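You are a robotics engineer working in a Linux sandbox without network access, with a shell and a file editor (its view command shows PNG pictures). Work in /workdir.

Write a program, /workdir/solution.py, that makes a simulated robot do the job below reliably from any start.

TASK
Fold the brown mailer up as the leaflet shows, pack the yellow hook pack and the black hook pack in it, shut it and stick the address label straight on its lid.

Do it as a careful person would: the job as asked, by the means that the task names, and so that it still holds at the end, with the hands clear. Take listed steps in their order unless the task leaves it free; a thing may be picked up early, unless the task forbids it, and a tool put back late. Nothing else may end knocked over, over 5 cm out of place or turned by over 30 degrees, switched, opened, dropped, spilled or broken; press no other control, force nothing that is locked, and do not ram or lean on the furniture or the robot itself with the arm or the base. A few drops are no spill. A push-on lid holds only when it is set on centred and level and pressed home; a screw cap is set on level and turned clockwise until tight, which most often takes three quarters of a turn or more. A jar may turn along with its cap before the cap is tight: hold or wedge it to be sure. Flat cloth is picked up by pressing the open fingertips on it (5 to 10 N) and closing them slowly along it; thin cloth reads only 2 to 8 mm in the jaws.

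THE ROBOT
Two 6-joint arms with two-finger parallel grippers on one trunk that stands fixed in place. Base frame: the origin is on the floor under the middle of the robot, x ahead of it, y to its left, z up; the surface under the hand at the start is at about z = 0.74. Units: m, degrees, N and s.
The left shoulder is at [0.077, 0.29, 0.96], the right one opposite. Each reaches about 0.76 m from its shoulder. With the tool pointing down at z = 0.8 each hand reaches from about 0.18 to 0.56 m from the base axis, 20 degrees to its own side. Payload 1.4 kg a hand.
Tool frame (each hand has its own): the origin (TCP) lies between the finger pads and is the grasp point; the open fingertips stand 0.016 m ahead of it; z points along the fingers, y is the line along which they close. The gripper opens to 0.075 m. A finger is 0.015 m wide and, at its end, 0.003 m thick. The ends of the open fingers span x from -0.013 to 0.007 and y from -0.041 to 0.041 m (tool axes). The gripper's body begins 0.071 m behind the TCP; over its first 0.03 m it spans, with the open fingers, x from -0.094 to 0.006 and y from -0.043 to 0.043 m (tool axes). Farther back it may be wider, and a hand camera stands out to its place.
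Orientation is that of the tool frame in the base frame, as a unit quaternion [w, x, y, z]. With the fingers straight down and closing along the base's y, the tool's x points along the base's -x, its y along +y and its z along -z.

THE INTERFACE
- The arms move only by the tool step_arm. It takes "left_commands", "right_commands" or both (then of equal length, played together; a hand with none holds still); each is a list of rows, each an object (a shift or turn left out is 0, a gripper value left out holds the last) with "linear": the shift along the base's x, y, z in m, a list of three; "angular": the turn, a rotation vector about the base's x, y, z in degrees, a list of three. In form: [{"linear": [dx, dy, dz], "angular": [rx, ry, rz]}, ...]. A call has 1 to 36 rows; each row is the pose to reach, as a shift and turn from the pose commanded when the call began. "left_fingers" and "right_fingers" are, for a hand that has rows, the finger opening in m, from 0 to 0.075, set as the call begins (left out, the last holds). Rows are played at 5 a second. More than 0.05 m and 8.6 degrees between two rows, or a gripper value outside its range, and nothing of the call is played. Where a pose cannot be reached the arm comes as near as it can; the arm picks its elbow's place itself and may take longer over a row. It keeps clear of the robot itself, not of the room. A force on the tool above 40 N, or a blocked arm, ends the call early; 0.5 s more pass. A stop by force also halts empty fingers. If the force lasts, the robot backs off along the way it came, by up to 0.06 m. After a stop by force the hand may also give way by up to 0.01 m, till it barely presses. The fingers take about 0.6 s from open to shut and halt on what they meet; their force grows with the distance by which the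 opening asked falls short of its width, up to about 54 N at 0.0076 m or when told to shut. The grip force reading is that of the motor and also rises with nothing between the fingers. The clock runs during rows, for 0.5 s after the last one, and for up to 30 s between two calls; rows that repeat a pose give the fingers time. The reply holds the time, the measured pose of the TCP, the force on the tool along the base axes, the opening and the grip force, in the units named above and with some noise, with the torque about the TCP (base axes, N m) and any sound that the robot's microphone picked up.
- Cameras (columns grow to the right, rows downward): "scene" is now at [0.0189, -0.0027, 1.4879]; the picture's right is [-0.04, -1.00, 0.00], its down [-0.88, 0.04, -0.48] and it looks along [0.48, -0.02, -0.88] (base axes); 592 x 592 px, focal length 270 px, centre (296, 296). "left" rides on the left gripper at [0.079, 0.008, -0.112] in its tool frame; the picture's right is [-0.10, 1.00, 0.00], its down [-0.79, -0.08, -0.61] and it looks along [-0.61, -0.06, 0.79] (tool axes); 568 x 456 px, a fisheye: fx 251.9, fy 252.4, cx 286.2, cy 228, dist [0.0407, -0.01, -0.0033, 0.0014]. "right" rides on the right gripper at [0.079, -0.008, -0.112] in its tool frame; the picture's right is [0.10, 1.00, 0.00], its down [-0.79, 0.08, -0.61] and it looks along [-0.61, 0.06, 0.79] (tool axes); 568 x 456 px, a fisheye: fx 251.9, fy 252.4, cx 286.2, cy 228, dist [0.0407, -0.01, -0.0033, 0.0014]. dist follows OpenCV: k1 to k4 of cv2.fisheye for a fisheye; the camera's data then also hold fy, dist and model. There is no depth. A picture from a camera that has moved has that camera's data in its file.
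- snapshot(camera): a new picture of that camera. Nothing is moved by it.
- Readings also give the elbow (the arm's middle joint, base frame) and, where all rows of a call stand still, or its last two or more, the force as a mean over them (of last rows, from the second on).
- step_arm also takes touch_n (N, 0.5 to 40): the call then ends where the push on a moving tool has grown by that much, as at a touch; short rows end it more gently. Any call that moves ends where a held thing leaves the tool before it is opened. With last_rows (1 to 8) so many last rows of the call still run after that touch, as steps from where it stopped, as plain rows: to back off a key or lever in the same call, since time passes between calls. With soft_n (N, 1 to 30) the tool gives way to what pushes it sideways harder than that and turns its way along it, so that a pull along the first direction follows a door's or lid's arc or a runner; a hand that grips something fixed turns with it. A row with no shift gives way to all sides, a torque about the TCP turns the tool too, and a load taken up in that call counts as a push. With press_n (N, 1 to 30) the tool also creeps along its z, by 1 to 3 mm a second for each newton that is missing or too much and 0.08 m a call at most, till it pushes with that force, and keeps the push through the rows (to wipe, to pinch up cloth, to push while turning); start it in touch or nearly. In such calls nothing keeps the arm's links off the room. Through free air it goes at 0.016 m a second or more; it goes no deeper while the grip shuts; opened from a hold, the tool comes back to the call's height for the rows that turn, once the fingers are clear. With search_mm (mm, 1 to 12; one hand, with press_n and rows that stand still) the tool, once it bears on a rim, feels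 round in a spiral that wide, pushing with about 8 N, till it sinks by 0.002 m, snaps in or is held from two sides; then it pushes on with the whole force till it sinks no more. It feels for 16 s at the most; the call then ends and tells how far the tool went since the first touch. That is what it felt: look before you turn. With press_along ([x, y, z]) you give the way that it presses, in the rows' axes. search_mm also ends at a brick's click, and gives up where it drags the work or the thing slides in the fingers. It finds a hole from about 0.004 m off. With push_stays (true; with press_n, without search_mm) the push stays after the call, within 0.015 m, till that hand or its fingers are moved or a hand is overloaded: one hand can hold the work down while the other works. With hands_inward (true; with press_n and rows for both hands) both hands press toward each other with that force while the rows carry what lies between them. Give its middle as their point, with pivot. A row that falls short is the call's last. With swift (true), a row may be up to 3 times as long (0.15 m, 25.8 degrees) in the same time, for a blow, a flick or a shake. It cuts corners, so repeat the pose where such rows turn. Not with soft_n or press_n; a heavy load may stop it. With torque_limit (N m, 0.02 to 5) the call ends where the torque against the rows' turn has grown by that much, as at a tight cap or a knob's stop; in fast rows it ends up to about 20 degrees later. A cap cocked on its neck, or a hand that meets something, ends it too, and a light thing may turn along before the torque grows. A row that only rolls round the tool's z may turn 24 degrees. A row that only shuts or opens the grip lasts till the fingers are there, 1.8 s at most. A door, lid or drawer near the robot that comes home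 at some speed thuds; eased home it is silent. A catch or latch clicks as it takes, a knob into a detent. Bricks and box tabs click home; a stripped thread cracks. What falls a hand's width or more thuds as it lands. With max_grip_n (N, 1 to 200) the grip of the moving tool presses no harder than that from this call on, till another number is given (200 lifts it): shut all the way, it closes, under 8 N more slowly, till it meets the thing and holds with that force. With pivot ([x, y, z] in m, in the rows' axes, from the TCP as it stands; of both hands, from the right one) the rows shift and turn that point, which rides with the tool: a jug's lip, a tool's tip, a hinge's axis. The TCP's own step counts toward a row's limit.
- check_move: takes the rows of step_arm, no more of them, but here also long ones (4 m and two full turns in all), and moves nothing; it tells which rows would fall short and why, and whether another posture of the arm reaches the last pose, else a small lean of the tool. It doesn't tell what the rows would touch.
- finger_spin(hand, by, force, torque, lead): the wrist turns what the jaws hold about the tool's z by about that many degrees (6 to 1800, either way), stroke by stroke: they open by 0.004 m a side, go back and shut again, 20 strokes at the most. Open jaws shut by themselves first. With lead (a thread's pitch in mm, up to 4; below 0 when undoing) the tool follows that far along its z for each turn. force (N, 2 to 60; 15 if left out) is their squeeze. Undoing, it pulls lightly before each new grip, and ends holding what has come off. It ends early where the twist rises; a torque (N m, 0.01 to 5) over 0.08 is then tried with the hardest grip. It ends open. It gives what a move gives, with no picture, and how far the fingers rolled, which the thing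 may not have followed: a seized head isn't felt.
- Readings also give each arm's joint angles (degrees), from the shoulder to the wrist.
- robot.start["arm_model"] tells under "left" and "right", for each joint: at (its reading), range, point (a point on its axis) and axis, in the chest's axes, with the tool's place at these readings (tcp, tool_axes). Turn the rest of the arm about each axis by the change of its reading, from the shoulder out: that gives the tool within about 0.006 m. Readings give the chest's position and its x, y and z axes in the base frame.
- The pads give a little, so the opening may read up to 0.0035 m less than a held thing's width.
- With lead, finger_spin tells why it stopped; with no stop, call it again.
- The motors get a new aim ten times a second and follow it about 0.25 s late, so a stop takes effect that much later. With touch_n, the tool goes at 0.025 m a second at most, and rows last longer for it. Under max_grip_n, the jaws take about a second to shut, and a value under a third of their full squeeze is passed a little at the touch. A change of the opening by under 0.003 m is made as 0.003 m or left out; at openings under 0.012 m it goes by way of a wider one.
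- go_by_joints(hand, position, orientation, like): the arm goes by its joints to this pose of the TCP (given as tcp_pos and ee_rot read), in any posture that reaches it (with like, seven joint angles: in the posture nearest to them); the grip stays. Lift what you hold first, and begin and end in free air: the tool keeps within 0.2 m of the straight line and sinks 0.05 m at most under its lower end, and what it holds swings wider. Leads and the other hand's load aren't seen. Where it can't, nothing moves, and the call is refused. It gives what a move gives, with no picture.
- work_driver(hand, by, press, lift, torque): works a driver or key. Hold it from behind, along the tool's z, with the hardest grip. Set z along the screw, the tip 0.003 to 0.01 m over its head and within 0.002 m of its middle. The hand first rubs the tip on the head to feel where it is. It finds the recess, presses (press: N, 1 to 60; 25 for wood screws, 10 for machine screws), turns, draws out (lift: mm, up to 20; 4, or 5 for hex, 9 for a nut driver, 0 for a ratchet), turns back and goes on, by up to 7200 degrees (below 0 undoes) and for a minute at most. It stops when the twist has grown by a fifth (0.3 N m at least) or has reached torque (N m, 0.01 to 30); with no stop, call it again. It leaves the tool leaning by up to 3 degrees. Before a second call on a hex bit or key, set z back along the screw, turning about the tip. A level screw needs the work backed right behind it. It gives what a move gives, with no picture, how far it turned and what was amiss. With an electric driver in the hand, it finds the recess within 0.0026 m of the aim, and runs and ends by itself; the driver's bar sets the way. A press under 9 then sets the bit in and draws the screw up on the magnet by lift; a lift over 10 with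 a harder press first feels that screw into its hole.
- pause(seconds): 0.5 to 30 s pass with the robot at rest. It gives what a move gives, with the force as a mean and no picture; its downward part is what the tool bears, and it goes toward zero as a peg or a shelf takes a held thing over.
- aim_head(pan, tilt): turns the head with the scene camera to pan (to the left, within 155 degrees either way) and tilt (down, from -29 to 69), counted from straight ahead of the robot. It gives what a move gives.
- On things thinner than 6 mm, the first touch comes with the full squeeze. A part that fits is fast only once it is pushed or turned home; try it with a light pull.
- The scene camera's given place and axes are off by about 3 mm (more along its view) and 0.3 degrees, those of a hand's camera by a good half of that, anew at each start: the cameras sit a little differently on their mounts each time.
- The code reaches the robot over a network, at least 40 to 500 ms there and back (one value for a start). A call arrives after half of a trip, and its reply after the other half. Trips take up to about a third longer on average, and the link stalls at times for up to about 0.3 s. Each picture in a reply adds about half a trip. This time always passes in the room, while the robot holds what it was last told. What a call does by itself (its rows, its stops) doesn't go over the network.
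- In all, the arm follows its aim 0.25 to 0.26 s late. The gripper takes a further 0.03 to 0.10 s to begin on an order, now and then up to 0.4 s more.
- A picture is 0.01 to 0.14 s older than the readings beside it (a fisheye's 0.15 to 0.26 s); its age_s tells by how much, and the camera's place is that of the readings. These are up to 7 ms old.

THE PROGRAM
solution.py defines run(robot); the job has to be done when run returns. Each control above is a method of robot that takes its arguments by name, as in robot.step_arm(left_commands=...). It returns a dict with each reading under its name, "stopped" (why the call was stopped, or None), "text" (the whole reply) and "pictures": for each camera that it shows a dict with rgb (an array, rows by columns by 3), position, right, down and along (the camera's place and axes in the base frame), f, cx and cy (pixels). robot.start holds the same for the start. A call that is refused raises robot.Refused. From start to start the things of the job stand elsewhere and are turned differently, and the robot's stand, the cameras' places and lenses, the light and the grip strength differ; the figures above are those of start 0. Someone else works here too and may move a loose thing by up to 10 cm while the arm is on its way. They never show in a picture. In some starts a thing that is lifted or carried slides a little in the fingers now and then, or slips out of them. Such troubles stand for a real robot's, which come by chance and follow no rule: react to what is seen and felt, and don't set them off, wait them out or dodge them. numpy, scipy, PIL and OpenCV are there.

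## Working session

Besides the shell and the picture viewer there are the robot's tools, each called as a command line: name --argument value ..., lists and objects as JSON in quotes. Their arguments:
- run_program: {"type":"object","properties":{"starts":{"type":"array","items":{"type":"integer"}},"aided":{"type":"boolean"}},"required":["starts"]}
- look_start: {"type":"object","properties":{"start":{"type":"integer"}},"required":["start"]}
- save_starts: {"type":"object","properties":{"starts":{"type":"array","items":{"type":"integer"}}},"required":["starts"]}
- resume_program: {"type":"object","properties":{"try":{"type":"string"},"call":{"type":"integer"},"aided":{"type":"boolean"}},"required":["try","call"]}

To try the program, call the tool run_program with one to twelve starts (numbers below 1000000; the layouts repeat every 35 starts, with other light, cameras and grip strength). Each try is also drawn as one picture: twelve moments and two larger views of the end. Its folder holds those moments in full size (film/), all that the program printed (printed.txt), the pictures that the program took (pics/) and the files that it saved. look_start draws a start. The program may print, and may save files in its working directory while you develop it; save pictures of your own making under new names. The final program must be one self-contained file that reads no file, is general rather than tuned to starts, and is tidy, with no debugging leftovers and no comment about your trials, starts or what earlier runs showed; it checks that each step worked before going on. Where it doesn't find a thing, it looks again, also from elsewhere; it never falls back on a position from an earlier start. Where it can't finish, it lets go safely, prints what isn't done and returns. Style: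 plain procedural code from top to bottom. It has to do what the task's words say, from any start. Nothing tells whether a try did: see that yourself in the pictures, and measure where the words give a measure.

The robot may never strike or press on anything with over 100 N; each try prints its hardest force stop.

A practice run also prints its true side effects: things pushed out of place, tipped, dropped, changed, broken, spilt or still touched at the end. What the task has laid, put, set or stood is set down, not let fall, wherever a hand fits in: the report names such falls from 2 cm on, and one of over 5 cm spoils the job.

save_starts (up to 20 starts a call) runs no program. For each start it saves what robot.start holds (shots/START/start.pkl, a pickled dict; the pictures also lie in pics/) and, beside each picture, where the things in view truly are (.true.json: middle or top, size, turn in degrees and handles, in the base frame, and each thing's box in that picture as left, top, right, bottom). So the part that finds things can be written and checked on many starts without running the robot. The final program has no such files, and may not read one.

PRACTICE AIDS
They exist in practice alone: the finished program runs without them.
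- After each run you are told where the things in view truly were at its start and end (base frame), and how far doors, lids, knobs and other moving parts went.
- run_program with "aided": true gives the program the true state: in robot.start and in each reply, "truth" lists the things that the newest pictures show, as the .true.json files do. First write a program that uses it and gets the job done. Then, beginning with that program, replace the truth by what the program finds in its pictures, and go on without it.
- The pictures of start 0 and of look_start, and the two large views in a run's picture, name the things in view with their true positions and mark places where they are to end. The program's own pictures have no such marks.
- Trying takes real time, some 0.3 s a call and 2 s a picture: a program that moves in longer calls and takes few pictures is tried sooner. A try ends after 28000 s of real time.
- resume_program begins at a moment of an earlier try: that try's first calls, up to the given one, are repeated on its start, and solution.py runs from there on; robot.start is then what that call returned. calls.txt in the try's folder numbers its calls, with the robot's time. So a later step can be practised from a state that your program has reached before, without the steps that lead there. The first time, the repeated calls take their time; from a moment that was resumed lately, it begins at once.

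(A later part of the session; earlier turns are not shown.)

```bash
cd /workdir && cat src/b_motion.py && cat dev/tuck.py
```

```text
# ---------------------------------------------------------------- moving

FRICTION = vec(0.2, 0.68, 0.38, 0.33, 0.34, 0.36)
STIFFNESS = np.radians([80, 80, 80, 10, 10, 10]) / 1.17
TIP = vec(0.0015, 0, 0.016)
PLATE = vec(0.162, 0.46, 0.856)
OPEN_JAWS = vec((-0.005, 0.035, -0.06), (-0.005, -0.035, -0.06))


def small(x):
    return pose(turn(x[:3]), np.asarray(x[3:6]) / 1000)


def true_pose(hand, q, error=None):
    """Where the tool really is at the read joint angles q, by the arm's calibration."""
    x = S["error"][hand] if error is None else error
    foot = pose(p=(0.06, 0.3 * SIDE[hand], 0.96))
    sag = np.zeros(6)
    frames = arm_frames(hand, q)
    weight = np.cross(frames[3][:3, 2], [0, 0, 1])
    sag[3], sag[4] = x[18] * weight @ frames[2][:3, 1], x[19] * SIDE[hand] * weight @ frames[2][:3, 0]
    return foot @ small(x[6:12]) @ inv(foot) @ arm_frames(hand, q + x[:6] + sag)[4] @ small(x[12:18])


def motor_joints(hand, T):
    """The joint readings at which the tool really is at T, and their margin to the limits."""
    M = T
    for _ in range(3):
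        q, margin = joints_for(hand, M)
        now = true_pose(hand, q)
        M = arm_frames(hand, q)[4]
        M = pose(T[:3, :3] @ now[:3, :3].T @ M[:3, :3], M[:3, 3] + T[:3, 3] - now[:3, 3])
    return joints_for(hand, M)


def wind_up(hand, q, force):
    """How far (degrees) the soft joints must be aimed past q for the fingertips to push with this force."""
    if not np.any(force):
        return np.zeros(6)
    tips = [apply(arm_frames(hand, q + step)[4], TIP) for step in np.vstack([np.zeros(6), 0.01 * np.eye(6)])]
    return (tips[1:] - tips[0]) @ force / np.radians(0.01) / STIFFNESS


def wound_up(hand, T, force):
    """The pose to command for the fingertips to push with this force at pose T."""
    q = joints_for(hand, T)[0]
    return arm_frames(hand, q + wind_up(hand, q, np.asarray(force, float)))[4]


def tool(hand):
    """The tool's pose. A part of the joints' give under a push does not show in their readings."""
    q = joints_for(hand, read_pose(S["reply"], hand))[0]
    return true_pose(hand, q - 0.145 * wind_up(hand, q, S["push"][hand]))


def opening(hand):
    return S["reply"][hand + "_gripper_width"]


def begin(robot):
    S.update(robot=robot, reply=robot.start, clicks=0, error={h: np.zeros(20) for h in HANDS}, sights={h: [] for h in HANDS})
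    S["command"], S["obstacles"] = {h: read_pose(robot.start, h) for h in HANDS}, np.zeros((0, 3))
    S["aim"] = dict(S["command"])
    S["lag"], S["doubt"] = {h: np.zeros(6) for h in HANDS}, dict.fromkeys(HANDS, 0)
    S["push"] = {h: np.zeros(3) for h in HANDS}
    S["gain"], S["head error"] = {c: np.ones(3, np.float32) for c in robot.start["pictures"]}, np.eye(4)
    S["mount"] = {h: inv(S["command"][h]) @ camera_pose(robot.start["pictures"][h]) for h in HANDS}


def play(commands, **options):
    """Sends motor poses, row by row, and keeps track of what is commanded. A call is taken up again where it ended only
    because card came free of both fingers, a row fell a little short, or a push that was meant was taken for a block."""
    blocks = 0
    while all(commands.values()):
        commands = thin_out(commands)
        rows = {hand + "_commands": [{"linear": (T[:3, 3] - S["command"][hand][:3, 3]).tolist(),
                                      "angular": rotvec(T[:3, :3] @ S["command"][hand][:3, :3].T).tolist()} for T in poses[:36]]
                for hand, poses in commands.items()}
        reply = S["reply"] = S["robot"].step_arm(**rows, **options)
        S["clicks"] += reply["text"].count("click")
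        stopped, short = reply["stopped"], re.search(r"(left|right) hand out of reach.*?row (\d+).*?short by ([\d.]+)", reply["text"])
        stop = re.search(r"row (\d+) \((left|right) hand.*(held thing|blocked;)", stopped or "")
        pushing = stop and np.any(S["push"][stop[2]]) and "leant" not in reply["text"] and blocks < 2
        harmless = stop and (stop[3] == "held thing" or pushing)
        played = int(stop[1]) - 1 if stop else int(short[2]) if short else 36
        if stopped:
            blocks += "blocked" in stopped
            S["command"] = {hand: read_pose(reply, hand) for hand in HANDS}
        else:
            S["command"].update({hand: poses[:played][-1] for hand, poses in commands.items()})
        if short and not stopped:
            S["doubt"][short[1]] += float(short[3]) + 0.0005
        if (stopped and not harmless) or (short and S["doubt"][short[1]] > 0.015):
            for hand in HANDS if stopped else commands:
                S["lag"][hand], S["push"][hand] = np.zeros(6), np.zeros(3)
                S["aim"][hand] = tool(hand)
            raise Failed(f"a move was cut short: {stopped or 'the pose is out of reach'}")
        commands = {hand: poses[played:] for hand, poses in commands.items()}


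def renew_command(hand):
    """After rows that fell short the robot's commanded pose is not known exactly: sets it anew, in free air."""
    T = S["command"][hand]
    if S["doubt"][hand] or distance(T, read_pose(S["reply"], hand)) > 0.02:
        S["reply"] = S["robot"].go_by_joints(
            hand=hand, position=T[:3, 3].tolist(), orientation=np.roll(Rotation.from_matrix(T[:3, :3]).as_quat(), 1).tolist(),
            like=S["reply"][hand + "_joint angles"])
        S["doubt"][hand] = 0


def move(paths, speed=0.15, fingers=None, rest=0, **options):
    """Moves one or both tools in step through their ways: lists of poses, or of (pose, force to push with)."""
    ways = {}
    for hand, path in paths.items():
        steps = [step if isinstance(step, tuple) else (step, np.zeros(3)) for step in (path if isinstance(path, list) else [path])]
        ways[hand] = [(S["aim"][hand], S["push"][hand])] + [(T, np.asarray(force, float)) for T, force in steps]
    legs = max(len(way) for way in ways.values())
    ways = {h: way + [way[-1]] * (legs - len(way)) for h, way in ways.items()}
    spin = min(36, 15 + 200 * speed)
    times = [0]
    for i in range(legs - 1):
        times.append(times[-1] + 1e-4 + max(max(
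            distance(way[i][0], way[i + 1][0]) / speed, angle_between(way[i][0], way[i + 1][0]) / spin,
            np.linalg.norm((way[i + 1][1] - way[i][1]) * [3, 3, 1]) / 20) for way in ways.values()))
    marks = [0]
    for b in times[1:]:
        if b - marks[-1] >= 0.15 or b == times[-1]:
            marks += list(np.linspace(marks[-1], b, 1 + int(np.ceil((b - marks[-1]) / 0.2)))[1:])
    rows = {h: [] for h in ways}
    for hand, way in ways.items():
        before = motor_joints(hand, way[0][0])[0]
        for f in np.interp(marks[1:], times, range(legs)):
            i = min(int(f), legs - 2)
            (A, a), (B, b) = way[i:i + 2]
            q, margin = motor_joints(hand, between(A, B, f - i))
            require(margin > -8, f"the {hand} arm cannot reach its pose")
            S["lag"][hand] = np.clip(S["lag"][hand] + 4 * (q - before), -FRICTION, FRICTION)
            before = q
            q = q + S["lag"][hand] + wind_up(hand, q, a + (f - i) * (b - a))
            rows[hand].append(arm_frames(hand, np.clip(q, LIMITS[:, 0] + 1, LIMITS[:, 1] - 1))[4])
        rows[hand] += [rows[hand][-1]] * rest
    for hand, way in ways.items():
        S["aim"][hand], S["push"][hand] = way[-1]
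    play(rows, **{h + "_fingers": w for h, w in (fingers or {}).items()}, **options)


def swing(hand, A, B):
    """A way from pose A to pose B through free air that the joints can follow: a list of poses."""
    straight = [between(A, B, f) for f in np.linspace(0, 1, 9)[1:]]
    a, b = motor_joints(hand, A)[0], motor_joints(hand, B)[0]
    lowest = min(apply(T, TIP)[2] for T in (A, B)) - TABLE
    by_joints = [at_least(true_pose(hand, a + f * (b - a)), lowest) for f in np.linspace(0, 1, 9)[1:-1]] + [B]
    followed = all(motor_joints(hand, T)[1] > 0 for T in straight[:-1]) and abs(a[5] - b[5]) < 150
    room = lambda way: min(ease(hand, T) for T in way)
    return straight if followed and (room(straight) > -2 or room(straight) > room(by_joints) - 2) else by_joints


def thin_out(rows):
    """Puts in rows where a step would be longer than the robot takes."""
    out = {h: [S["command"][h]] for h in rows}
    for i in range(len(next(iter(rows.values())))):
        n = 1 + int(max(max(distance(r[i], out[h][-1]) / 0.048, angle_between(r[i], out[h][-1]) / 8.4) for h, r in rows.items()))
        for h, r in rows.items():
            out[h] += [between(out[h][-1], r[i], k / n) for k in range(1, n + 1)]
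    return {h: r[1:] for h, r in out.items()}


def settle(*hands, within=0.001):
    """Takes out what friction has left between aim and place."""
    for _ in range(2):
        rows = {}
        for hand in hands:
            if distance(tool(hand), S["aim"][hand]) > within:
                aim = motor_joints(hand, S["aim"][hand])[0]
                now = joints_for(hand, read_pose(S["reply"], hand))[0]
                lead = joints_for(hand, S["command"][hand])[0] - now
                off = aim - now
                lead = np.where(np.abs(off) < 0.08, lead, np.where(lead * off > 0, lead, 0.7 * FRICTION * np.sign(off)))
                S["lag"][hand] = np.clip(lead, -1.6 * FRICTION, 1.6 * FRICTION)
                q = np.clip(aim + S["lag"][hand], LIMITS[:, 0] + 1, LIMITS[:, 1] - 1)
                rows[hand] = [arm_frames(hand, q)[4]] * 2
        if not rows:
            return
        play(rows)


def grip(widths, rows=4, **options):
    play({h: [S["command"][h]] * rows for h in widths}, **{h + "_fingers": w for h, w in widths.items()}, **options)


def hand_pose(tip, pointing=(0, 0, -1), camera_side=(-1, 0, 0), point=TIP):
    """The tool pose that puts a point of the tool at tip, fingers along pointing, hand camera to camera_side."""
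    R = facing(pointing, camera_side)
    return pose(R, np.asarray(tip, float) - R @ point)


def travel(ways, width=None, rest=0):
    """Takes hands along ways through free air; slowly where there is no room to spare."""
    roomy = all(ease(hand, T) > 0 for hand, way in ways.items() for T in way)
    move(ways, speed=0.22 if roomy else 0.1, fingers=None if width is None else dict.fromkeys(ways, width), rest=rest)


def go(hand, T, width=None):
    travel({hand: swing(hand, S["aim"][hand], T)}, width)


def at_least(T, height):
    """The pose, raised if need be till the fingertips are this high above the table."""
    return raised(T, max(0, TABLE + height - apply(T, TIP)[2]))


def hop(hand, T, over=0.085, width=None):
    """Takes a hand to a pose by way of a height above the table."""
    start = at_least(S["aim"][hand], over)
    travel({hand: [start] + swing(hand, start, at_least(T, over)) + [T]}, width)


def swung(hand, T, angle):
    """A pose turned to the left about the hand's shoulder."""
    shoulder = pose(p=(0.06, SIDE[hand] * 0.3, 0))
    return shoulder @ pose(rz(angle)) @ inv(shoulder) @ T


def parked(hand):
    s = SIDE[hand]
    return swung(hand, pose(ry(-55) @ DOWN, (0.3, s * 0.32, 1.19)), s * max(0, 1.3 * s * yaw_of(S["table"])))


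def way_round(hand, end):
    """A way through free air to a pose that keeps the hand clear of the standing mailer: direct, round its side or over it."""
    start, mailer, high = S["aim"][hand], mailer_edges(), 0.27

    def stops(T):
        tip, R = apply(at_least(T, high), TIP), parked(hand)[:3, :3]
        out = max(0, 0.23 - SIDE[hand] * apply(inv(S["box"]), tip)[1])
        return T, shifted(T, along_box((0, SIDE[hand] * out, 0))), at_least(T, high), pose(R, tip - R @ TIP)

    def leg(A, B):
        """The poses from A to B, and their length, counted many times over where there is little room."""
        length = distance(A, B) + angle_between(A, B) / 500
        way = swing(hand, A, B) if length > 0.001 else [B]
        return way, length * np.mean([1 + max(0, 10 - ease(hand, T, mailer)) ** 2 / 4 for T in way])

    direct, cost = leg(start, end)
    if cost < 1.5 * distance(start, end) + 0.2:
        return direct
    firsts, lasts = [leg(start, A) for A in stops(start)], [leg(B, end) for B in stops(end)]
    ways = [(first, leg(first[0][-1], B), last) for first in firsts for B, last in zip(stops(end), lasts)]
    return [T for way, _ in min(ways, key=lambda legs: sum(cost for _, cost in legs)) for T in way]


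def go_round(hand, T, width=None):
    travel({hand: way_round(hand, T)}, width, rest=1)


def park(*hands):
    """Raises the hands out of the scene camera's view of the table."""
    travel({hand: way_round(hand, parked(hand)) for hand in hands})
    for hand in hands:
        renew_command(hand)
import re,sys
for r in sys.argv[1:]:
    r,*k=r.split(':'); k=int(k[0]) if k else 1
    T=open(f'/workdir/runs/{r}/log.txt').read().split('===== shut_lid')
    if len(T)<=k: continue
    T=T[k].split('=====')[0]; lid=fl=None; out=[]; last=None
    tr=re.search(r'lid (\S+) flap (\S+) at \[\s*(\S+)\s+(\S+?)\s*\] (\S+)',T)
    for l in T.split('\n'):
        m=re.search(r'tuck_flap (\w)\((\S+?)\)d\((\S+?),(\S+?),(\S+?)\)F\S+w(\S+) \|(.*)',l)
        if m:
            a=re.search(r'Lid=(\S+)',m[7]); b=re.search(r' T=(\S+)',m[7]); lid=a[1] if a else lid; fl=b[1] if b else fl; h=m[1]
            if (lid,fl)!=last: out.append(f'{lid}/{fl}({m[3]},{m[5]})')
            last=lid,fl
    print(r[4:],h if out else '',tr and tr.groups(),' '.join(out))
```

```bash
cd /workdir && python3 dev/tuck.py 106_start4 106_start12 106_start8 106_start15 106_start11 106_start23 106_start5 106_start20 106_start26 106_start6 106_start6:2; cat src/f_model.py
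```

```text
start4 L ('-1/-2', '73/-999', '399.9', '79.', '-0') 6/None(5,5) 19/57(7,9) 34/57(4,8) 41/57(1,9) 46/63(-7,4) 51/69(-17,0) 51/71(-22,-3) 54/74(-25,-4) 59/74(-28,-7) 65/74(-30,-13) 69/74(-29,-14) 74/74(-29,-19) 78/74(-29,-22) 53/74(-4,1) 57/74(-6,-0) 62/51(-9,0) 67/51(-14,-5) 61/49(-3,-1) 64/49(9,7) 67/49(9,4) 71/49(9,8) 78/49(8,7) 81/49(8,9) 85/49(8,10) 60/46(-5,-0) 63/46(-6,-0) 68/48(-8,-2) 72/48(-9,-3) 68/48(0,2) 71/48(4,2) 75/48(6,3) 81/48(9,10) 86/43(11,9)
start12 L ('-0/-3', '68/-999', '425.5', '9.2', '-1') 3/55(4,5) 19/61(8,8) 32/61(7,8) 41/61(1,8) 43/72(-9,5) 45/72(-13,1) 45/83(-18,2) 48/86(-22,-2) 50/89(-25,-2) 52/89(-27,-6) 56/89(-28,-7) 64/89(-30,-12) 68/89(-29,-17) 71/89(-29,-19) 76/85(-30,-21) 80/82(-28,-21) 57/48(-1,1) 64/55(-3,-1) 64/61(-6,-4) 66/68(-11,-5) 69/76(-16,-10) 69/89(-20,-17) 69/94(-23,-18) 78/63(-37,-23) 71/92(-14,-10) 75/89(-21,-17) 75/50(6,3) 56/50(8,3) 59/50(6,1) 59/56(3,0) 63/63(-0,-1) 63/66(-4,-1) 63/73(-8,-5) 63/76(-11,-7) 63/79(-13,-9) 65/90(-16,-15) 63/96(-21,-18) 63/98(-24,-17) 67/95(-29,-17) 71/95(-29,-18) 71/93(-30,-19) 75/89(-28,-19)
start8 L ('-1/-3', '67/-999', '389.6', '46.4', '-0') 3/54(4,3) 12/62(6,7) 12/65(6,8) 25/69(4,7) 33/77(0,7) 39/77(-4,3) 43/85(-6,3) 47/93(-11,-0) 47/96(-15,-3) 50/106(-18,-4) 57/106(-19,-7) 60/106(-18,-8) 64/106(-19,-10) 66/106(-17,-10) 70/106(-16,-10)
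start15 L ('-1/-2', '56/-999', '403.8', '76.', '-3') 3/51(0,-1) 11/58(3,3) 24/71(3,5) 33/79(-4,4) 37/84(-6,3) 42/90(-10,0) 42/94(-13,-3) 42/106(-14,-5) 49/112(-18,-5) 56/112(-20,-7) 56/110(-20,-9) 60/110(-20,-10) 64/110(-19,-13) 66/110(-19,-14) 70/110(-18,-14)
start11 L ('-1/-3', '58/-999', '426.9', '37.3', '4') 1/55(1,1) 10/59(3,4) 21/76(4,7) 29/86(1,7) 33/92(-3,2) 33/95(-3,-0) 31/95(-2,-2) 31/102(-1,2) 37/112(-1,1) 42/112(-2,4) 46/116(-6,-3) 49/116(-7,-2) 54/116(-8,-2) 58/116(-8,-3) 62/116(-8,-3) 66/116(-8,-4)
start23 R ('-2/-3', '58/-999', '394.1', '101.4', '-1') None/54(3,4) 0/54(4,4) 10/63(3,9) 10/68(3,11) 14/88(3,10) 17/96(8,15) 24/101(11,17) 32/109(9,15) 35/113(8,16) 39/116(8,19) 47/116(5,18) 54/116(-0,15) 58/116(-4,14) 62/116(-7,11) 67/116(-11,6)
start5 L ('-2/-4', '51/-999', '379.1', '64.5', '6') -1/None(2,3) -1/53(3,3) 12/63(5,3) 23/74(8,4) 31/79(7,4) 35/86(5,4) 38/92(1,4) 38/95(-2,1) 38/106(-4,-0) 46/111(-7,-2) 48/115(-9,-3) 53/115(-7,-2) 53/123(-2,0) 57/123(4,5) 62/120(9,8)
start20 L ('-1/-2', '56/-999', '416.2', '2.2', '2') 2/51(0,2) 12/59(5,6) 12/61(5,7) 14/61(6,7) 27/70(5,7) 34/76(2,8) 41/83(-4,4) 41/91(-10,1) 41/98(-15,-2) 43/109(-14,-1) 43/117(-13,-2) 47/124(-10,-1) 50/124(-1,2) 53/124(7,7) 58/124(9,10) 62/124(10,11)
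start26 L ('-1/-2', '47/-999', '410.8', '69.9', '-3') None/54(-2,1) 11/65(4,2) 24/72(5,3) 32/80(2,3) 36/86(-2,1) 36/94(-7,-1) 36/100(-8,-4) 40/108(-10,-4) 43/118(-10,-3) 43/123(-4,1) 49/123(2,4) 54/123(5,5) 58/123(6,7) 62/121(7,7)
start6 R ('2/-3', '55/-999', '415.', '33.3', '-1') -1/57(-1,2) 10/63(1,3) 22/74(2,4) 30/83(-0,3) 32/90(-2,6) 32/94(-4,2) 37/104(-9,0) 37/106(-11,-2) 37/119(-11,-3) 31/130(-3,-2) 35/130(8,4) 42/130(12,9) 47/130(14,12) 52/130(14,14) 57/130(13,13) 78/130(5,1) 81/97(5,3)


# ---------------------------------------------------------------- the mailer's panels

def make_panels():
    """For each panel: its parent, its crease (x out along the flat panel, z up) and its corners in the flat blank."""
    panels = {}

    def add(name, parent, origin, heading, outline):
        crease = pose(rz(heading), (origin[0] / 1000, origin[1] / 1000, CARD / 2))
        panels[name] = parent, crease, np.array([(x / 1000, y / 1000, z) for x, y in outline for z in (0, CARD)])

    def both(half):
        return half + [(x, -y) for x, y in half[::-1]]

    add("floor", None, (0, 0), 0, both([(-56.5, 88), (56.5, 88)]))
    add("front", "floor", (-56.5, 0), 180, both([(-117.5, 85), (-56.5, 85)]))
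    add("back", "floor", (56.5, 0), 0, both([(56.5, 85), (117.5, 85)]))
    add("lid", "back", (117.5, 0), 0, both([(117.5, 77), (227.5, 77)]))
    add("flap", "lid", (227.5, 0), 0, both([(227.5, 73), (267, 73), (278, 69), (282, 58)]))
    ear = [(60, 85), (60, 138), (101, 138), (116, 116), (116, 85)]
    for hand, s in SIDE.items():
        for name, parent, y, outline in (
                ("front ear", "front", 85, [(-x, y) for x, y in ear]), ("back ear", "back", 85, ear),
                ("wing", "lid", 77, [(119, 77), (119, 83), (130, 102), (145, 114), (168, 128), (201, 128), (219.5, 77)]),
                ("outer", "floor", 88.2, [(-57.5, 88.2), (-57.5, 149.3), (57.5, 149.3), (57.5, 88.2)]),
                ("top", hand + " outer", 149.3, [(-52.5, 149.3), (-52.5, 156.1), (52.5, 156.1), (52.5, 149.3)]),
                ("inner", hand + " top", 156.1, [(-52.5, 156.1), (-49.5, 216), (49.5, 216), (52.5, 156.1)])):
            add(f"{hand} {name}", parent, (0, s * y), s * 90, [(x, s * y) for x, y in outline])
    return panels


PANELS = make_panels()
UNCREASE = {name: inv(crease) for name, (_, crease, _) in PANELS.items()}


def placings(changes=None):
    """For each panel the transform from the flat blank to the folded mailer, with these changes to the known angles."""
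    angles, out = {**S["angles"], **(changes or {})}, {None: np.eye(4)}
    for name, (parent, crease, _) in PANELS.items():
        out[name] = out[parent] @ crease @ pose(ry(-angles[name])) @ UNCREASE[name] if angles[name] else out[parent]
    return out


def crease_frame(name, angle=0.0):
    """The frame of a panel at this angle, in the mailer's frame: x from its crease outward, z the way it folds."""
    return placings()[PANELS[name][0]] @ PANELS[name][1] @ pose(ry(-angle))


def on_arc(name, angle, radius, along=0.0, behind=0.0):
    """The point, in the mailer's frame, that lies behind a panel's middle plane when its crease is at this angle."""
    return apply(crease_frame(name, angle), (radius, along, -behind))


def mailer_edges():
    """Points along the edges of all panels."""
    placed = placings()
    return np.vstack([apply(S["box"] @ placed[name], np.linspace(corners, np.roll(corners, 2, 0), 4).reshape(-1, 3)[1::2])
                      for name, (_, _, corners) in PANELS.items()])


def track(*names, also=(), cameras=(), within=0):
    """Measures anew where the mailer stands, and the angles of the named creases; also: other angles that they may have.
    within: how far (mm) it may have been moved. Gives how well the pictures agree."""
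    pictures = [look(camera) for camera in ("scene", *cameras)]
    colour = pictures[0]["colour"]
    pictures[0]["colour"] = np.where(is_paper(colour)[..., None] > 0, without_arms(pictures[0], S["reply"])["colour"], colour)

    def solids_of(x):
        box, placed = nudged(S["box"], x), placings({n: S["angles"][n] + a for n, a in zip(names, x[3:])})
        return [apply(box @ placed[n], corners) for n, (_, _, corners) in PANELS.items()]

    for reach in (within, 0, 0):
        folds = [[angles.get(n, S["angles"][n]) - S["angles"][n] for n in names] for angles in ({}, *also)]
        steps = range(-reach, reach + 1, 24)
        starts = [np.r_[u, v, yaw, fold] for u, v, yaw, fold in itertools.product(steps, steps, range(-reach // 3, reach // 3 + 1, 10), folds)]
        points = np.vstack([solid for fold in folds for solid in solids_of(np.r_[0, 0, 0, fold])])
        centre = (points.min(0) + points.max(0)) / 2
        radius = np.linalg.norm(points - centre, axis=1).max() + 0.05 + reach / 1000
        x, agreement = fit_solids(pictures, mailer_vote, centre, radius, solids_of, vec(10, 10, 4, *[12] * len(names)), starts)
        require(agreement > 0.33, "the mailer is not where it was")
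        S["box"] = nudged(S["box"], x)
        S["angles"].update({n: S["angles"][n] + a for n, a in zip(names, x[3:])})
        if not reach and np.hypot(x[0], x[1]) < 25 and agreement > 0.7:
            break
    return agreement


def find_mailer():
    """Finds the mailer again after a step has failed, also where it has been moved or a side wall has sprung back."""
    park(*HANDS)
    if S["angles"]["front"] < 10:
        locate_blank()
    loose = [f"{S['side']} {part}" for part in ("outer", "top", "inner")] if "side" in S and not S["clicks"] else []
    sprung = [dict(zip(loose, angles)) for angles in ((0, 0, 0), (48, 40, 60), (90, 80, 100)) if loose]
    hinged = ["lid"] if S.get("side") == "right" or S["clicks"] else ["front", "back"]
    if loose and "front" in hinged:
        S["angles"].update(front=52, back=80)
    box, angles = S["box"], dict(S["angles"])
    for within in (120, 264):
        with contextlib.suppress(Failed):
            if track(*hinged, *loose, also=sprung, within=within) > 0.7 and on_table_by(S["box"][:3, 3]) > 0:
                return
        S.update(box=box, angles=dict(angles))
    raise Failed("the mailer was not found again")
```

```bash
cd /workdir && awk '/===== shut_lid/{n++} n==1' runs/106_start12/log.txt | cut -c1-210 | head -40; echo; awk '/===== shut_lid/{n++} n==1' runs/106_start11/log.txt | cut -c1-210 | head -32
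```

```text
===== shut_lid t=797 lfe=90 rbe=90 lo=90 lt=87 li=92 ro=90 rt=92 ri=88 lw=96 rw=96
365 go>travel R(83,-105,115)d(0,-0,-1)F(-7,2,2)w0.0 |  box-15,+3,+0
366 shut_lid R(59,10,54)d(-3,-1,-4)F(4,1,-2)w0.0 |  box-19,+3,-1
367 track>track PIC scene
   track 0.93 box-15,+3,+0 lid -0/-3 flap 68/-999 at [425.5   9.2] -1
368 go>travel L(53,120,223)d(2,2,-1)F(-5,1,-2)w54.2 |  box-15,+3,+0
369 go>travel L(53,10,223)d(3,0,1)F(0,-0,1)w54.2 |  box-15,+3,+0
370 shut_lid>tuck_flap L(52,10,188)d(4,-0,5)F(-3,1,-0)w54.2 | Lid=3 T=55 box-15,+3,+0
371 shut_lid>tuck_flap L(49,10,185)d(5,-1,6)F(5,-2,2)w54.2 |  box-15,+3,+0
372 shut_lid>tuck_flap L(48,11,183)d(6,-1,7)F(6,-2,3)w54.2 |  box-15,+3,+0
373 shut_lid>tuck_flap L(15,11,169)d(8,-2,8)F(6,-1,2)w54.2 | Lid=19 T=61 box-15,+3,+0
374 shut_lid>tuck_flap L(-7,12,154)d(7,-3,8)F(5,-2,2)w54.2 | Lid=32 box-16,+3,+0
375 shut_lid>tuck_flap L(-14,13,140)d(1,-3,8)F(5,-3,3)w54.2 | Lid=41 box-16,+3,+0
376 shut_lid>tuck_flap L(-10,13,140)d(-3,-2,5)F(-6,2,1)w54.2 |  box-16,+3,+0
377 shut_lid>tuck_flap L(-6,12,142)d(-6,-2,3)F(-6,2,1)w54.2 |  box-16,+3,+0
378 shut_lid>tuck_flap L(-6,12,133)d(-9,-1,5)F(-2,1,4)w48.3 | Lid=43 T=72 box-13,+3,+0
379 shut_lid>tuck_flap L(-3,12,133)d(-13,-1,1)F(-7,2,3)w48.3 | Lid=45 box-12,+3,+0
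380 shut_lid>tuck_flap L(1,11,135)d(-15,-1,1)F(-7,1,2)w48.5 |  box-12,+4,+0
381 shut_lid>tuck_flap L(2,11,131)d(-18,-0,2)F(-0,0,4)w42.8 | T=83 box-10,+4,+0
382 shut_lid>tuck_flap L(4,10,131)d(-22,0,-2)F(-10,4,4)w42.8 | Lid=48 T=86 box-11,+3,-1
383 shut_lid>tuck_flap L(4,10,133)d(-23,1,-3)F(-8,2,3)w42.8 |  box-13,+3,-1
384 shut_lid>tuck_flap L(5,9,126)d(-25,2,-2)F(-5,1,5)w42.8 | Lid=50 T=89 box-11,+3,-1
385 shut_lid>tuck_flap L(5,9,126)d(-27,3,-6)F(-8,2,4)w42.8 | Lid=52 box-11,+3,-1
386 shut_lid>tuck_flap L(5,8,128)d(-28,4,-7)F(-8,2,4)w42.8 |  box-12,+3,-2
387 shut_lid>tuck_flap L(3,7,121)d(-28,5,-7)F(1,-1,4)w42.8 | Lid=56 box-12,+3,-2
388 shut_lid>tuck_flap L(3,6,121)d(-29,6,-8)F(-6,2,3)w42.8 |  box-12,+3,-2
389 shut_lid>tuck_flap L(3,4,122)d(-30,7,-10)F(-9,4,4)w42.8 |  box-12,+3,-2
390 shut_lid>tuck_flap L(-0,3,116)d(-30,8,-12)F(-0,-1,3)w42.8 | Lid=64 box-12,+2,-2
391 shut_lid>tuck_flap L(-0,2,117)d(-31,9,-14)F(-4,1,1)w42.8 |  box-12,+3,-3
392 shut_lid>tuck_flap L(-0,1,119)d(-30,10,-14)F(-8,5,0)w42.8 |  box-12,+2,-3
393 shut_lid>tuck_flap L(-4,1,114)d(-29,10,-17)F(-1,-2,3)w42.8 | Lid=68 box-12,+2,-2
394 shut_lid>tuck_flap L(-4,0,116)d(-30,10,-18)F(-5,2,2)w42.8 |  box-13,+2,-3
395 shut_lid>tuck_flap L(-4,-0,116)d(-30,11,-18)F(-3,2,1)w42.8 |  box-12,+1,-3
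396 shut_lid>tuck_flap L(-6,-1,110)d(-29,10,-19)F(1,-3,1)w42.8 | Lid=71 box-12,+1,-3
397 shut_lid>tuck_flap L(-6,-1,110)d(-30,11,-19)F(-8,3,1)w42.8 |  box-12,+1,-3
398 shut_lid>tuck_flap L(-6,-1,110)d(-30,11,-19)F(-6,1,1)w42.8 |  box-12,+1,-3
399 shut_lid>tuck_flap L(-8,-1,105)d(-30,11,-21)F(-1,-2,1)w42.8 | Lid=76 T=85 box-12,-0,-3
400 shut_lid>tuck_flap L(-8,-1,105)d(-30,11,-21)F(-5,1,2)w42.8 |  box-12,-0,-3
401 shut_lid>tuck_flap L(-8,-1,105)d(-30,11,-21)F(-3,-2,0)w42.8 |  box-12,-0,-3
402 shut_lid>tuck_flap L(-11,-1,99)d(-28,10,-21)F(-2,1,2)w42.8 | F=91 Lid=80 T=82 box-11,-1,-3

===== shut_lid t=826 lfe=90 rfe=90 rbe=90 lo=90 lt=85 li=94 ro=90 rt=88 ri=91 lw=98 rw=97
346 go>travel R(83,-105,115)d(2,-1,1)F(-4,1,1)w0.0 |  box-3,-4,-1
347 shut_lid R(59,10,54)d(-2,-1,-4)F(6,1,-2)w0.0 |  box-6,-4,-2
348 track>track PIC scene
   track 0.90 box-3,-2,+0 lid -1/-3 flap 58/-999 at [426.9  37.3] 4
349 go>travel L(58,120,229)d(-1,2,-3)F(-2,-0,-1)w54.2 |  box-4,-2,+0
350 go>travel L(58,10,229)d(-1,1,-1)F(-8,5,-3)w54.2 |  box-4,-2,+0
351 shut_lid>tuck_flap L(55,10,193)d(1,-1,1)F(6,-3,3)w54.2 | Lid=1 T=55 box-4,-2,+0
352 shut_lid>tuck_flap L(22,11,181)d(3,-1,4)F(-2,1,0)w54.2 | Lid=10 T=59 box-12,-3,+0
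353 shut_lid>tuck_flap L(20,11,179)d(3,-1,5)F(5,-2,3)w54.2 |  box-12,-3,+0
354 shut_lid>tuck_flap L(-3,11,158)d(4,-2,7)F(4,-2,2)w54.2 | Lid=21 T=76 box-12,-3,+0
355 shut_lid>tuck_flap L(-11,11,142)d(1,-1,7)F(0,0,4)w54.4 | Lid=29 T=86 box-12,-3,+0
356 shut_lid>tuck_flap L(-12,11,131)d(-3,-1,2)F(0,-1,4)w48.5 | Lid=33 T=92 box-2,-3,-1
357 shut_lid>tuck_flap L(-9,11,134)d(-3,0,-0)F(-2,-0,4)w45.7 | T=95 box-1,-3,-1
358 shut_lid>tuck_flap L(-8,10,136)d(-2,1,-2)F(-5,2,2)w49.3 | Lid=31 box-1,-3,-1
359 shut_lid>tuck_flap L(-10,9,133)d(-1,1,2)F(4,-2,4)w42.4 | T=102 box-1,-3,-1
360 shut_lid>tuck_flap L(-9,9,123)d(-1,2,1)F(-2,-1,6)w42.4 | Lid=37 T=112 box-2,-3,-1
361 shut_lid>tuck_flap L(-11,8,114)d(-2,1,4)F(-1,1,3)w42.2 | Lid=42 box+1,-4,+0
362 shut_lid>tuck_flap L(-9,9,112)d(-6,1,-3)F(-3,-1,3)w42.4 | Lid=46 T=116 box-1,-4,+0
363 shut_lid>tuck_flap L(-8,9,115)d(-7,1,-4)F(-7,1,2)w42.2 |  box-1,-4,-1
364 shut_lid>tuck_flap L(-10,9,109)d(-7,0,-2)F(4,-3,2)w42.2 | Lid=49 box-1,-5,-1
365 shut_lid>tuck_flap L(-13,10,102)d(-8,0,-2)F(3,-1,2)w42.4 | Lid=54 box-1,-5,-1
366 shut_lid>tuck_flap L(-15,10,97)d(-8,0,-3)F(1,-2,3)w42.4 | Lid=58 box-1,-5,-1
367 shut_lid>tuck_flap L(-16,10,91)d(-8,-0,-3)F(1,-2,2)w42.0 | Lid=62 box+0,-5,-1
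368 shut_lid>tuck_flap L(-19,10,87)d(-8,0,-4)F(-1,-0,3)w41.9 | Lid=66 box-1,-5,-1
369 shut_lid L(-40,10,71)d(4,-1,3)F(-4,2,2)w41.5 | Lid=85 T=94 box-2,-5,-1
370 shut_lid L(-40,10,68)d(5,-2,0)F(-3,0,8)w41.4 R(78,15,54)d(-1,-2,-0)F(-6,-0,2)w0.0 | Lid=91 T=88 box-4,-4,-2
371 shut_lid L(-40,10,76)d(-2,2,-5)F(1,-1,-3)w41.5 |  box-4,-4,-2
372 shut_lid>grip L(-40,10,76)d(-0,2,-1)F(1,-1,-0)w74.5 |  box-4,-4,-2
373 shut_lid L(-40,10,158)d(-1,2,-2)F(-2,1,-2)w74.5 R(81,-56,91)d(0,-2,-3)F(8,-0,-3)w0.0 |  box-4,-4,-2
374 step_aside>travel L(-0,210,130)d(-1,3,-1)F(-2,-0,-1)w74.5 R(0,-210,130)d(0,-1,1)F(6,1,1)w0.0 |  box-4,-4,-2
375 track>track PIC scene
```

```bash
cd /workdir && cat dev/build.py && ls dev && grep -n "def slanted" -A14 src/*.py && grep -n "def spring" -A8 src/*.py && grep -n "def behind_lid" -A8 src/*.py
```

```text
import sys,glob,pickle,base64,zlib
# build.py [final] [ck=FILE] [until=STAGE] [tries=N] [x=dev/extra.py]
o=dict(a.split('=') if '=' in a else (a,1) for a in sys.argv[1:])
src=''.join(open(f).read() for f in sorted(glob.glob('/workdir/src/[a-y]_*.py')))
if 'final' not in o:
    st=''
    if 'ck' in o:
        f,=glob.glob(o['ck']); raw=open(f,'rb').read()
        if '/st_' in f: raw=pickle.dumps((int(f[-7:-4]),o['from'],pickle.loads(raw)))
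        st=base64.b64encode(zlib.compress(raw)).decode(); print('resume at call',*pickle.loads(raw)[:2])
    src+=open('/workdir/dev/harness.py').read()+f"\n_STATE={st!r}\n_UNTIL={o.get('until')!r}\n_FROM={o.get('from')!r}\n_TRIES={int(o.get('tries',9))}\n"+(open(o['x']).read() if 'x' in o else '')
open('/workdir/solution.py','w').write(src); compile(src,'s','exec')
E.npy
att.py
build.py
cal0.pkl
cal7.pkl
cam.py
clear.py
col.py
col2.py
dry.py
dry2.py
e1.py
ed.py
errmodel.py
fitcal.py
fric.py
harness.py
k0.py
k1.py
keys.py
last.py
lg.sh
lib.py
m.png
m0.png
m1.png
m2.png
maps.py
maps2.py
plans.py
poses.pkl
rec.py
show.py
slow.py
smoke.py
spheres.pkl
stiff.py
sum.sh
syn.pkl
t1.py
t2.py
t_all.py
t_blank.py
t_body.py
t_c2.py
t_col.py
t_d.py
t_d2.py
t_d3.py
t_d4.py
t_d5.py
t_d6.py
t_d7.py
t_ear.py
t_ear2.py
t_fork.py
t_hold.py
t_lab.py
t_leaf.py
t_low.py
t_low2.py
t_map.py
t_map2.py
t_map3.py
t_map4.py
t_map5.py
t_ov.py
t_pack3.py
t_park.py
t_pk.py
t_pk2.py
t_pk3.py
t_plan.py
t_plan2.py
t_tab.py
t_table.py
t_things.py
t_things2.py
t_tr.py
t_track.py
t_track2.py
t_under.py
t_wall.py
tab.py
tuck.py
upd_syn.py
x1.py
x10.py
x11.py
x12.py
x13.py
x14.py
x15.py
x16.py
x17.py
x18.py
x19.py
x2.py
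x20.py
x21.py
x22.py
x3.py
x4.py
x5.py
x5_walls.py
x6.py
x7.py
x8.py
x9.py
x_body.py
x_cal.py
x_data.py
x_txt.py
src/h_fold.py:5:def slanted(hand, tip, lean, pitch=0, roll=0, finger=0.0, yaw=0):
src/h_fold.py-6-    """The pose of a hand that leans out to its own side and points forward by pitch, with its fingertips at tip in the
src/h_fold.py-7-    mailer's frame. Its camera faces the front at roll 0 and its own side at roll 90. With open jaws, finger leads from
src/h_fold.py-8-    their middle to the fingertip meant: above 0 the outer one at roll 0, the rear one at roll 90.
src/h_fold.py-9-    yaw swings the leaning hand round toward the front."""
src/h_fold.py-10-    s = SIDE[hand]
src/h_fold.py-11-    R = rz(s * yaw) @ ry(-pitch) @ rx(-s * lean) @ rz(-s * roll)
src/h_fold.py-12-    return S["box"] @ hand_pose(tip, R @ (0, 0, -1), R @ (-1, 0, 0), TIP + vec(0, s * finger, 0))
src/h_fold.py-13-
src/h_fold.py-14-
src/h_fold.py-15-def easiest(hand, poses_for, choices):
src/h_fold.py-16-    """The first of the choices whose poses the arm reaches with ease; else the one that comes nearest to that."""
src/h_fold.py-17-    return max(choices, key=lambda choice: min([8, *(ease(hand, T) for T in poses_for(choice))]))
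src/h_fold.py-18-
src/h_fold.py-19-
src/h_fold.py:76:def spring(name, angle):
src/h_fold.py-77-    """The moment (N m) with which a crease resists at this angle."""
src/h_fold.py-78-    length = np.ptp(apply(UNCREASE[name], PANELS[name][2])[:, 1])
src/h_fold.py-79-    return 0.014 * length * np.clip(angle - S["angles"][name], 0, 8 + 0.39 * max(angle, 0))
src/h_fold.py-80-
src/h_fold.py-81-
src/h_fold.py-82-def bend(hand, name, radius, way, rest=0):
src/h_fold.py-83-    """Pushes a panel round its crease with the shut fingertips.
src/h_fold.py-84-    way: rows of the angle, the place along the crease, and the hand's lean, pitch and roll."""
src/h_fold.py:265:def behind_lid(hand, angle, radius, pitch, v=0.058, yaw=0):
src/h_fold.py-266-    """The pose of shut fingers that come from the side behind the lid, at this angle of the back wall."""
src/h_fold.py-267-    lean, roll = (np.interp(angle, (122, 160), ends) for ends in ((62, 32), (0, 45)))
src/h_fold.py-268-    return slanted(hand, on_arc("back", angle, radius, SIDE[hand] * v, 0.0065), lean, pitch, roll, yaw=yaw)
src/h_fold.py-269-
src/h_fold.py-270-
src/h_fold.py-271-def push_lid(hand, way, rest=0):
src/h_fold.py-272-    """Pushes the back wall round its crease by the lid. way: rows of the angle, the radius, the hand's pitch and, if any, its yaw."""
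src/h_fold.py-273-    work(hand, [(behind_lid(hand, angle, radius, pitch, 0.058, *yaw), spring("back", angle) / radius * tangent("back", angle))
```

```bash
cd /workdir && cat dev/harness.py && cat src/m_job.py && cat dev/t_d5.py dev/t_d.py | head -80
```

```text
import pickle as _pk, base64 as _b64, zlib as _zl, traceback as _tb, time as _time
np.set_printoptions(precision=1, suppress=True, linewidth=200)
_LOG = open('log.txt', 'w')
def log(*a): print(*a, file=_LOG, flush=True)
SHORT = {'front wall': 'F', 'back wall': 'B', 'lid': 'Lid', 'tuck flap': 'T', 'left front ear': 'lfe', 'right front ear': 'rfe', 'left back ear': 'lbe', 'right back ear': 'rbe',
         'left outer wall': 'lo', 'left wall top': 'lt', 'left inner wall': 'li', 'right outer wall': 'ro', 'right wall top': 'rt', 'right inner wall': 'ri', 'left lid wing': 'lw', 'right lid wing': 'rw'}
LONG={'F':'front','B':'back','Lid':'lid','T':'flap',**{a[0]+k:f'{a} {n}' for a in HANDS for k,n in dict(fe='front ear',be='back ear',o='outer',t='top',i='inner',w='wing').items()}}
def truth():
    d = {'packs': []}
    for t in S['robot'].last or []:
        if t['name'] == 'brown mailer': d['box'] = t
        elif t['name'][13:] in SHORT: d[SHORT[t['name'][13:]]] = t['now']
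        elif t['name'] == 'address label': d['label'] = t
        elif t['name'] == 'hook pack': d['packs'].append(t)
    return d
def true_box():
    b = truth().get('box'); return b and on_table(b['centre'][0], b['centre'][1], b['yaw'] + 90)
def angles_text():
    d = truth(); return ' '.join(f"{k}={d[k]:.0f}" for k in SHORT.values() if k in d and abs(d[k]) > 0.6)
def box_text():
    B = true_box()
    if B is None or 'box' not in S: return ''
    E = inv(S['box']) @ B
    return 'box%+.0f,%+.0f,%+.0f' % (E[0, 3] * 1000, E[1, 3] * 1000, yaw_of(E)) + (' t%s' % truth()['box']['tilt'] if truth()['box']['tilt'] else '')
def stack():
    skip = ('g', 'play', 'move', 'work', 'run', 'keep_trying', '<module>', 'stack', 'wrapped', '_run', '<listcomp>', '<lambda>', 'look')
    fr = [f for f in _tb.extract_stack() if f.filename == stack.__code__.co_filename and f.name not in skip]
    return '>'.join(f.name for f in fr[-2:])
class _Count:
    def __init__(s, r, n): s._r = r; s.n = n; s.start = r.start; s.Refused = r.Refused; s.last = r.start.get('truth'); s.t = 0; s.was = {}
    def __getattr__(s, k):
        f = getattr(s._r, k)
        def g(*a, **kw):
            out = f(*a, **kw); s.n += 1
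            s.last = out.get('truth'); s.t = out.get('time', s.t)
            line = f'{s.n} {stack()}'
            if k == 'snapshot':
                line += ' PIC ' + kw['camera']; _pk.dump(_state(), open(f'st_{s.n:03d}.pkl', 'wb'))
            elif k == 'step_arm' and 'box' in S:
                old = S['reply']; S['reply'] = out
                for h in HANDS:
                    if h + '_commands' in kw:
                        tip, aim = apply(inv(S['box']) @ tool(h), TIP) * 1000, apply(inv(S['box']) @ S['aim'][h], TIP) * 1000
                        F = S['box'][:3, :3].T @ out[h + '_ft_force']
                        line += ' %s(%.0f,%.0f,%.0f)' % (h[0].upper(), *aim) + 'd(%.0f,%.0f,%.0f)' % tuple(tip - aim) + 'F(%.0f,%.0f,%.0f)' % tuple(F) + 'w%.1f' % (out[h + '_gripper_width'] * 1000)
                S['reply'] = old
                d = truth(); ch = [f"{k}={d[k]:.0f}" for k in SHORT.values() if k in d and abs(d[k] - s.was.get(k, 0)) > 2]
                s.was.update({c.split('=')[0]: float(c.split('=')[1]) for c in ch})
                line += ' | ' + ' '.join(ch) + ' ' + box_text()
            extra = [l for l in out.get('text', '').split('\n') if any(w in l for w in ('stopped', 'reach', 'leant', 'sound', 'click', 'heard', 'clear', 'left the', 'thud', 'slid'))]
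            if extra and k != 'check_move': line += ' !! ' + ' | '.join(extra)[:200]
            log(line)
            return out
        return g
def _state():
    d = {k: v for k, v in S.items() if k != 'robot'}
    d['reply'] = {k: v for k, v in d['reply'].items() if k != 'pictures'}
    d['_truth'] = S['robot'].last
    return d
def checkpoint(name):
    _pk.dump((S['robot'].n, name, _state()), open(f"ck_{S['robot'].n:03d}_{name}.pkl", 'wb'))
_begin, _keep, _track = begin, keep_trying, track
_SKIP = []
def begin(robot):
    if _STATE:
        n, name, d = _pk.loads(_zl.decompress(_b64.b64decode(_STATE))); S.update(d); S['robot'] = _Count(robot, n); _SKIP.append(name); S['robot'].last = d['_truth']
    else: _begin(_Count(robot, 0))
class _Stop(BaseException): pass
def keep_trying(step, *args):
    name = '_'.join((step.__name__,) + args)
    if _SKIP and name != (_FROM or _SKIP[0]): return
    _SKIP.clear()
    if name == _UNTIL: checkpoint(name); raise _Stop
    checkpoint(name); log('=====', name, 't=%.0f' % S['robot'].t, angles_text())
    def wrapped(*a):
        try: return step(*a)
        except Exception as e:
            log('FAILED', repr(e), angles_text()); print(f"[{S['robot'].n}] {name}", angles_text()); wrapped.n += 1
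            if wrapped.n >= _TRIES or not isinstance(e, (Failed, S['robot'].Refused)): print(repr(e) if isinstance(e, Failed) else _tb.format_exc()[-700:]); look('scene'); raise _Stop
            raise
    wrapped.n = 0
    return _keep(survey if step is survey else wrapped, *args)
def track(*names, **kw):
    out = _track(*names, **kw); d = truth()
    log('   track %.2f' % out, box_text(), *['%s %.0f/%.0f' % (n, S['angles'][n], d.get([k for k in LONG if LONG[k] == n][0], -999)) for n in names], 'at', S['box'][:2, 3] * 1000, '%.0f' % yaw_of(S['box']))
    return out
_run = run
def run(robot):
    try: _run(robot)
    except _Stop: pass
    log('===== end t=%.0f cpu=%.0f' % (S['robot'].t, _time.process_time()), angles_text()); print('calls', S['robot'].n, 't=%.0f' % S['robot'].t, angles_text())


# ---------------------------------------------------------------- the job

def keep_trying(step, *args):
    """Does a step; where it fails, clears the hands, finds the mailer again and starts the step anew."""
    for attempt in range(4):
        try:
            if attempt:
                clear_hands()
            if attempt and step is not survey:
                find_mailer()
            return step(*args)
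        except (Failed, S["robot"].Refused) as trouble:
            print(f"Setback: {trouble}.")
    raise Failed


def clear_hands():
    """Sets down a pack that is carried, lets go of the mailer and takes both hands up. An arm that meets something
    on the way swings inward first."""
    S.pop("hold", None)
    for hand in HANDS:
        for inward in (0, 5, 10):
            try:
                if hand == "left" and "carried" in S and opening(hand) > 0.04:
                    hop(hand, raised(S["carried"], 0.004), 0.1)
                S.pop("carried", None)
                S["aim"][hand], S["push"][hand] = tool(hand), np.zeros(3)
                move({hand: S["aim"][hand]})
                grip({hand: min(0.075, opening(hand) + 0.02)}, max_grip_n=200)
                clear = backed(S["aim"][hand], 0.05)
                if not inward and clear[2, 3] < TABLE + 0.3 and ease(hand, clear) > min(0, ease(hand, S["aim"][hand])) - 3:
                    move({hand: clear})
                up = swung(hand, at_least(S["aim"][hand], 0.1), -SIDE[hand] * inward)
                move({hand: easiest(hand, lambda T: [T], [between(up, parked(hand), f) for f in (0, 0.1, 0.2, 0.3)])})
                park(hand)
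                break
            except (Failed, S["robot"].Refused) as trouble:
                print(f"While clearing the {hand} hand: {trouble}.")


def fold_front_wall():
    if S["angles"]["front"] < 10:
        lift_front_wall(make_ready())
    if S["angles"]["front"] < 42:
        raise_front_wall()


def fold_back_wall():
    fold_front_wall()
    if S["angles"]["back"] <= 22:
        lift_lid(choose_place(LID_POSES + TAKING_POSES, 0.28, WIDE_FEET)[0])
    raise_back_wall()
    if S["angles"]["back"] < 74:
        raise_back_wall()
    require(S["angles"]["back"] > 66, "the back wall did not stay up")


def run(robot):
    steps = [("survey the table", survey), ("fold the front wall", fold_front_wall), ("fold the back wall", fold_back_wall),
             ("fold the left side", fold_side, "left"), ("fold the right side", fold_side, "right"), ("press the sides home", press_sides),
             ("pack the yellow hook pack", put_in_pack, "yellow"), ("pack the black hook pack", put_in_pack, "black"),
             ("fold the left wing", fold_wing, "left"), ("fold the right wing", fold_wing, "right"), ("fold the tuck flap", fold_flap),
             ("shut the lid", shut_lid), ("stick the label on", stick_label)]
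    begin(robot)
    try:
        while steps:
            keep_trying(*steps[0][1:])
            steps.pop(0)
    except Failed:
        print(f"Giving up. Not done: {', '.join(step[0] for step in steps)}.")
    clear_hands()
__name__='x'
exec(open('/workdir/dev/t_d.py').read())
for s in [int(a) for a in sys.argv[1:]]:
    load(s); LAB[0]=S['label']=lab; S['box']=on_table(.4,.1,0); REC.clear(); PL.clear()
    for p in packs: S['obstacles']=S['obstacles'][np.linalg.norm((S['obstacles']-p[:3,3])[:,:2],axis=1)>.06]
    S['angles'].update({'front':90,'back':90,'left outer':90,'right outer':90,'left top':90,'right top':90,'left inner':90,'right inner':90,'left wing':90,'right wing':90})
    for st in (fold_flap,shut_lid,stick_label): keep_trying(st)
    W={}
    for r in sorted(REC): W.setdefault((r[4],r[2]),r)
    print(f'{s} '+''.join(PL)+''.join(f'\n    {r[0]:.0f} {r[1]} {r[2]} {r[4]}:{r[3]} {r[5]}' for r in W.values() if r[0]<0))
exec(open('/workdir/dev/dry2.py').read().split("if __name__")[0])
np.set_printoptions(precision=3,suppress=True)
def parts(hand,T,mailer=np.zeros((0,3))):
    read, margin = motor_joints(hand, T)
    q = joints_for(hand, T)[0]
    (centres, radii), (thought, _) = arm_balls(hand, q), arm_balls(hand, read)
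    x, y, _ = (apply(inv(S["table"]), centres[4:]) + np.r_[S["table size"] * (1, -1), 0]).T
    wall = np.minimum(-y, np.hypot((x - 0.04).clip(0), (-0.09 - y).clip(0))) - np.r_[0.098, radii[5:] + 0.018]
    centres, radii = np.vstack([apply(T, OPEN_JAWS), centres[10:]]), np.r_[0.028, 0.028, radii[10:]]
    thought = np.vstack([apply(arm_frames(hand, read)[4], OPEN_JAWS), thought[10:]])
    plate = (np.stack([centres, thought]) * (1, SIDE[hand], 1) - PLATE).max(2) - np.r_[0.04, 0.04, 0.8 * radii[2:]]
    things, card = gaps(centres[:-2], S["obstacles"]) - radii[:-2], gaps(centres, mailer) - radii
    return dict(j=round(margin),plate=round(500*plate.min()),wall=round(500*wall.min()),things=round(500*things.min()),card=round(500*card.min()))
def load(s):
    global packs,lab
    d,packs,lab=SYN[s]; S.clear(); S.update(pickle.loads(pickle.dumps(d))); park(*HANDS)
if __name__=='__main__':
  for s in (15,27,4,19):
    load(s); print(s,'table',S['table'][:2,3].round(3),round(yaw_of(S['table'])),S['table size'],'box',S['box'][:2,3].round(3),round(yaw_of(S['box'])))
    for p in packs: print('  pack',p[:2,3].round(3),round(yaw_of(p)),'in table',apply(inv(S['table']),p[:3,3])[:2].round(3))
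```

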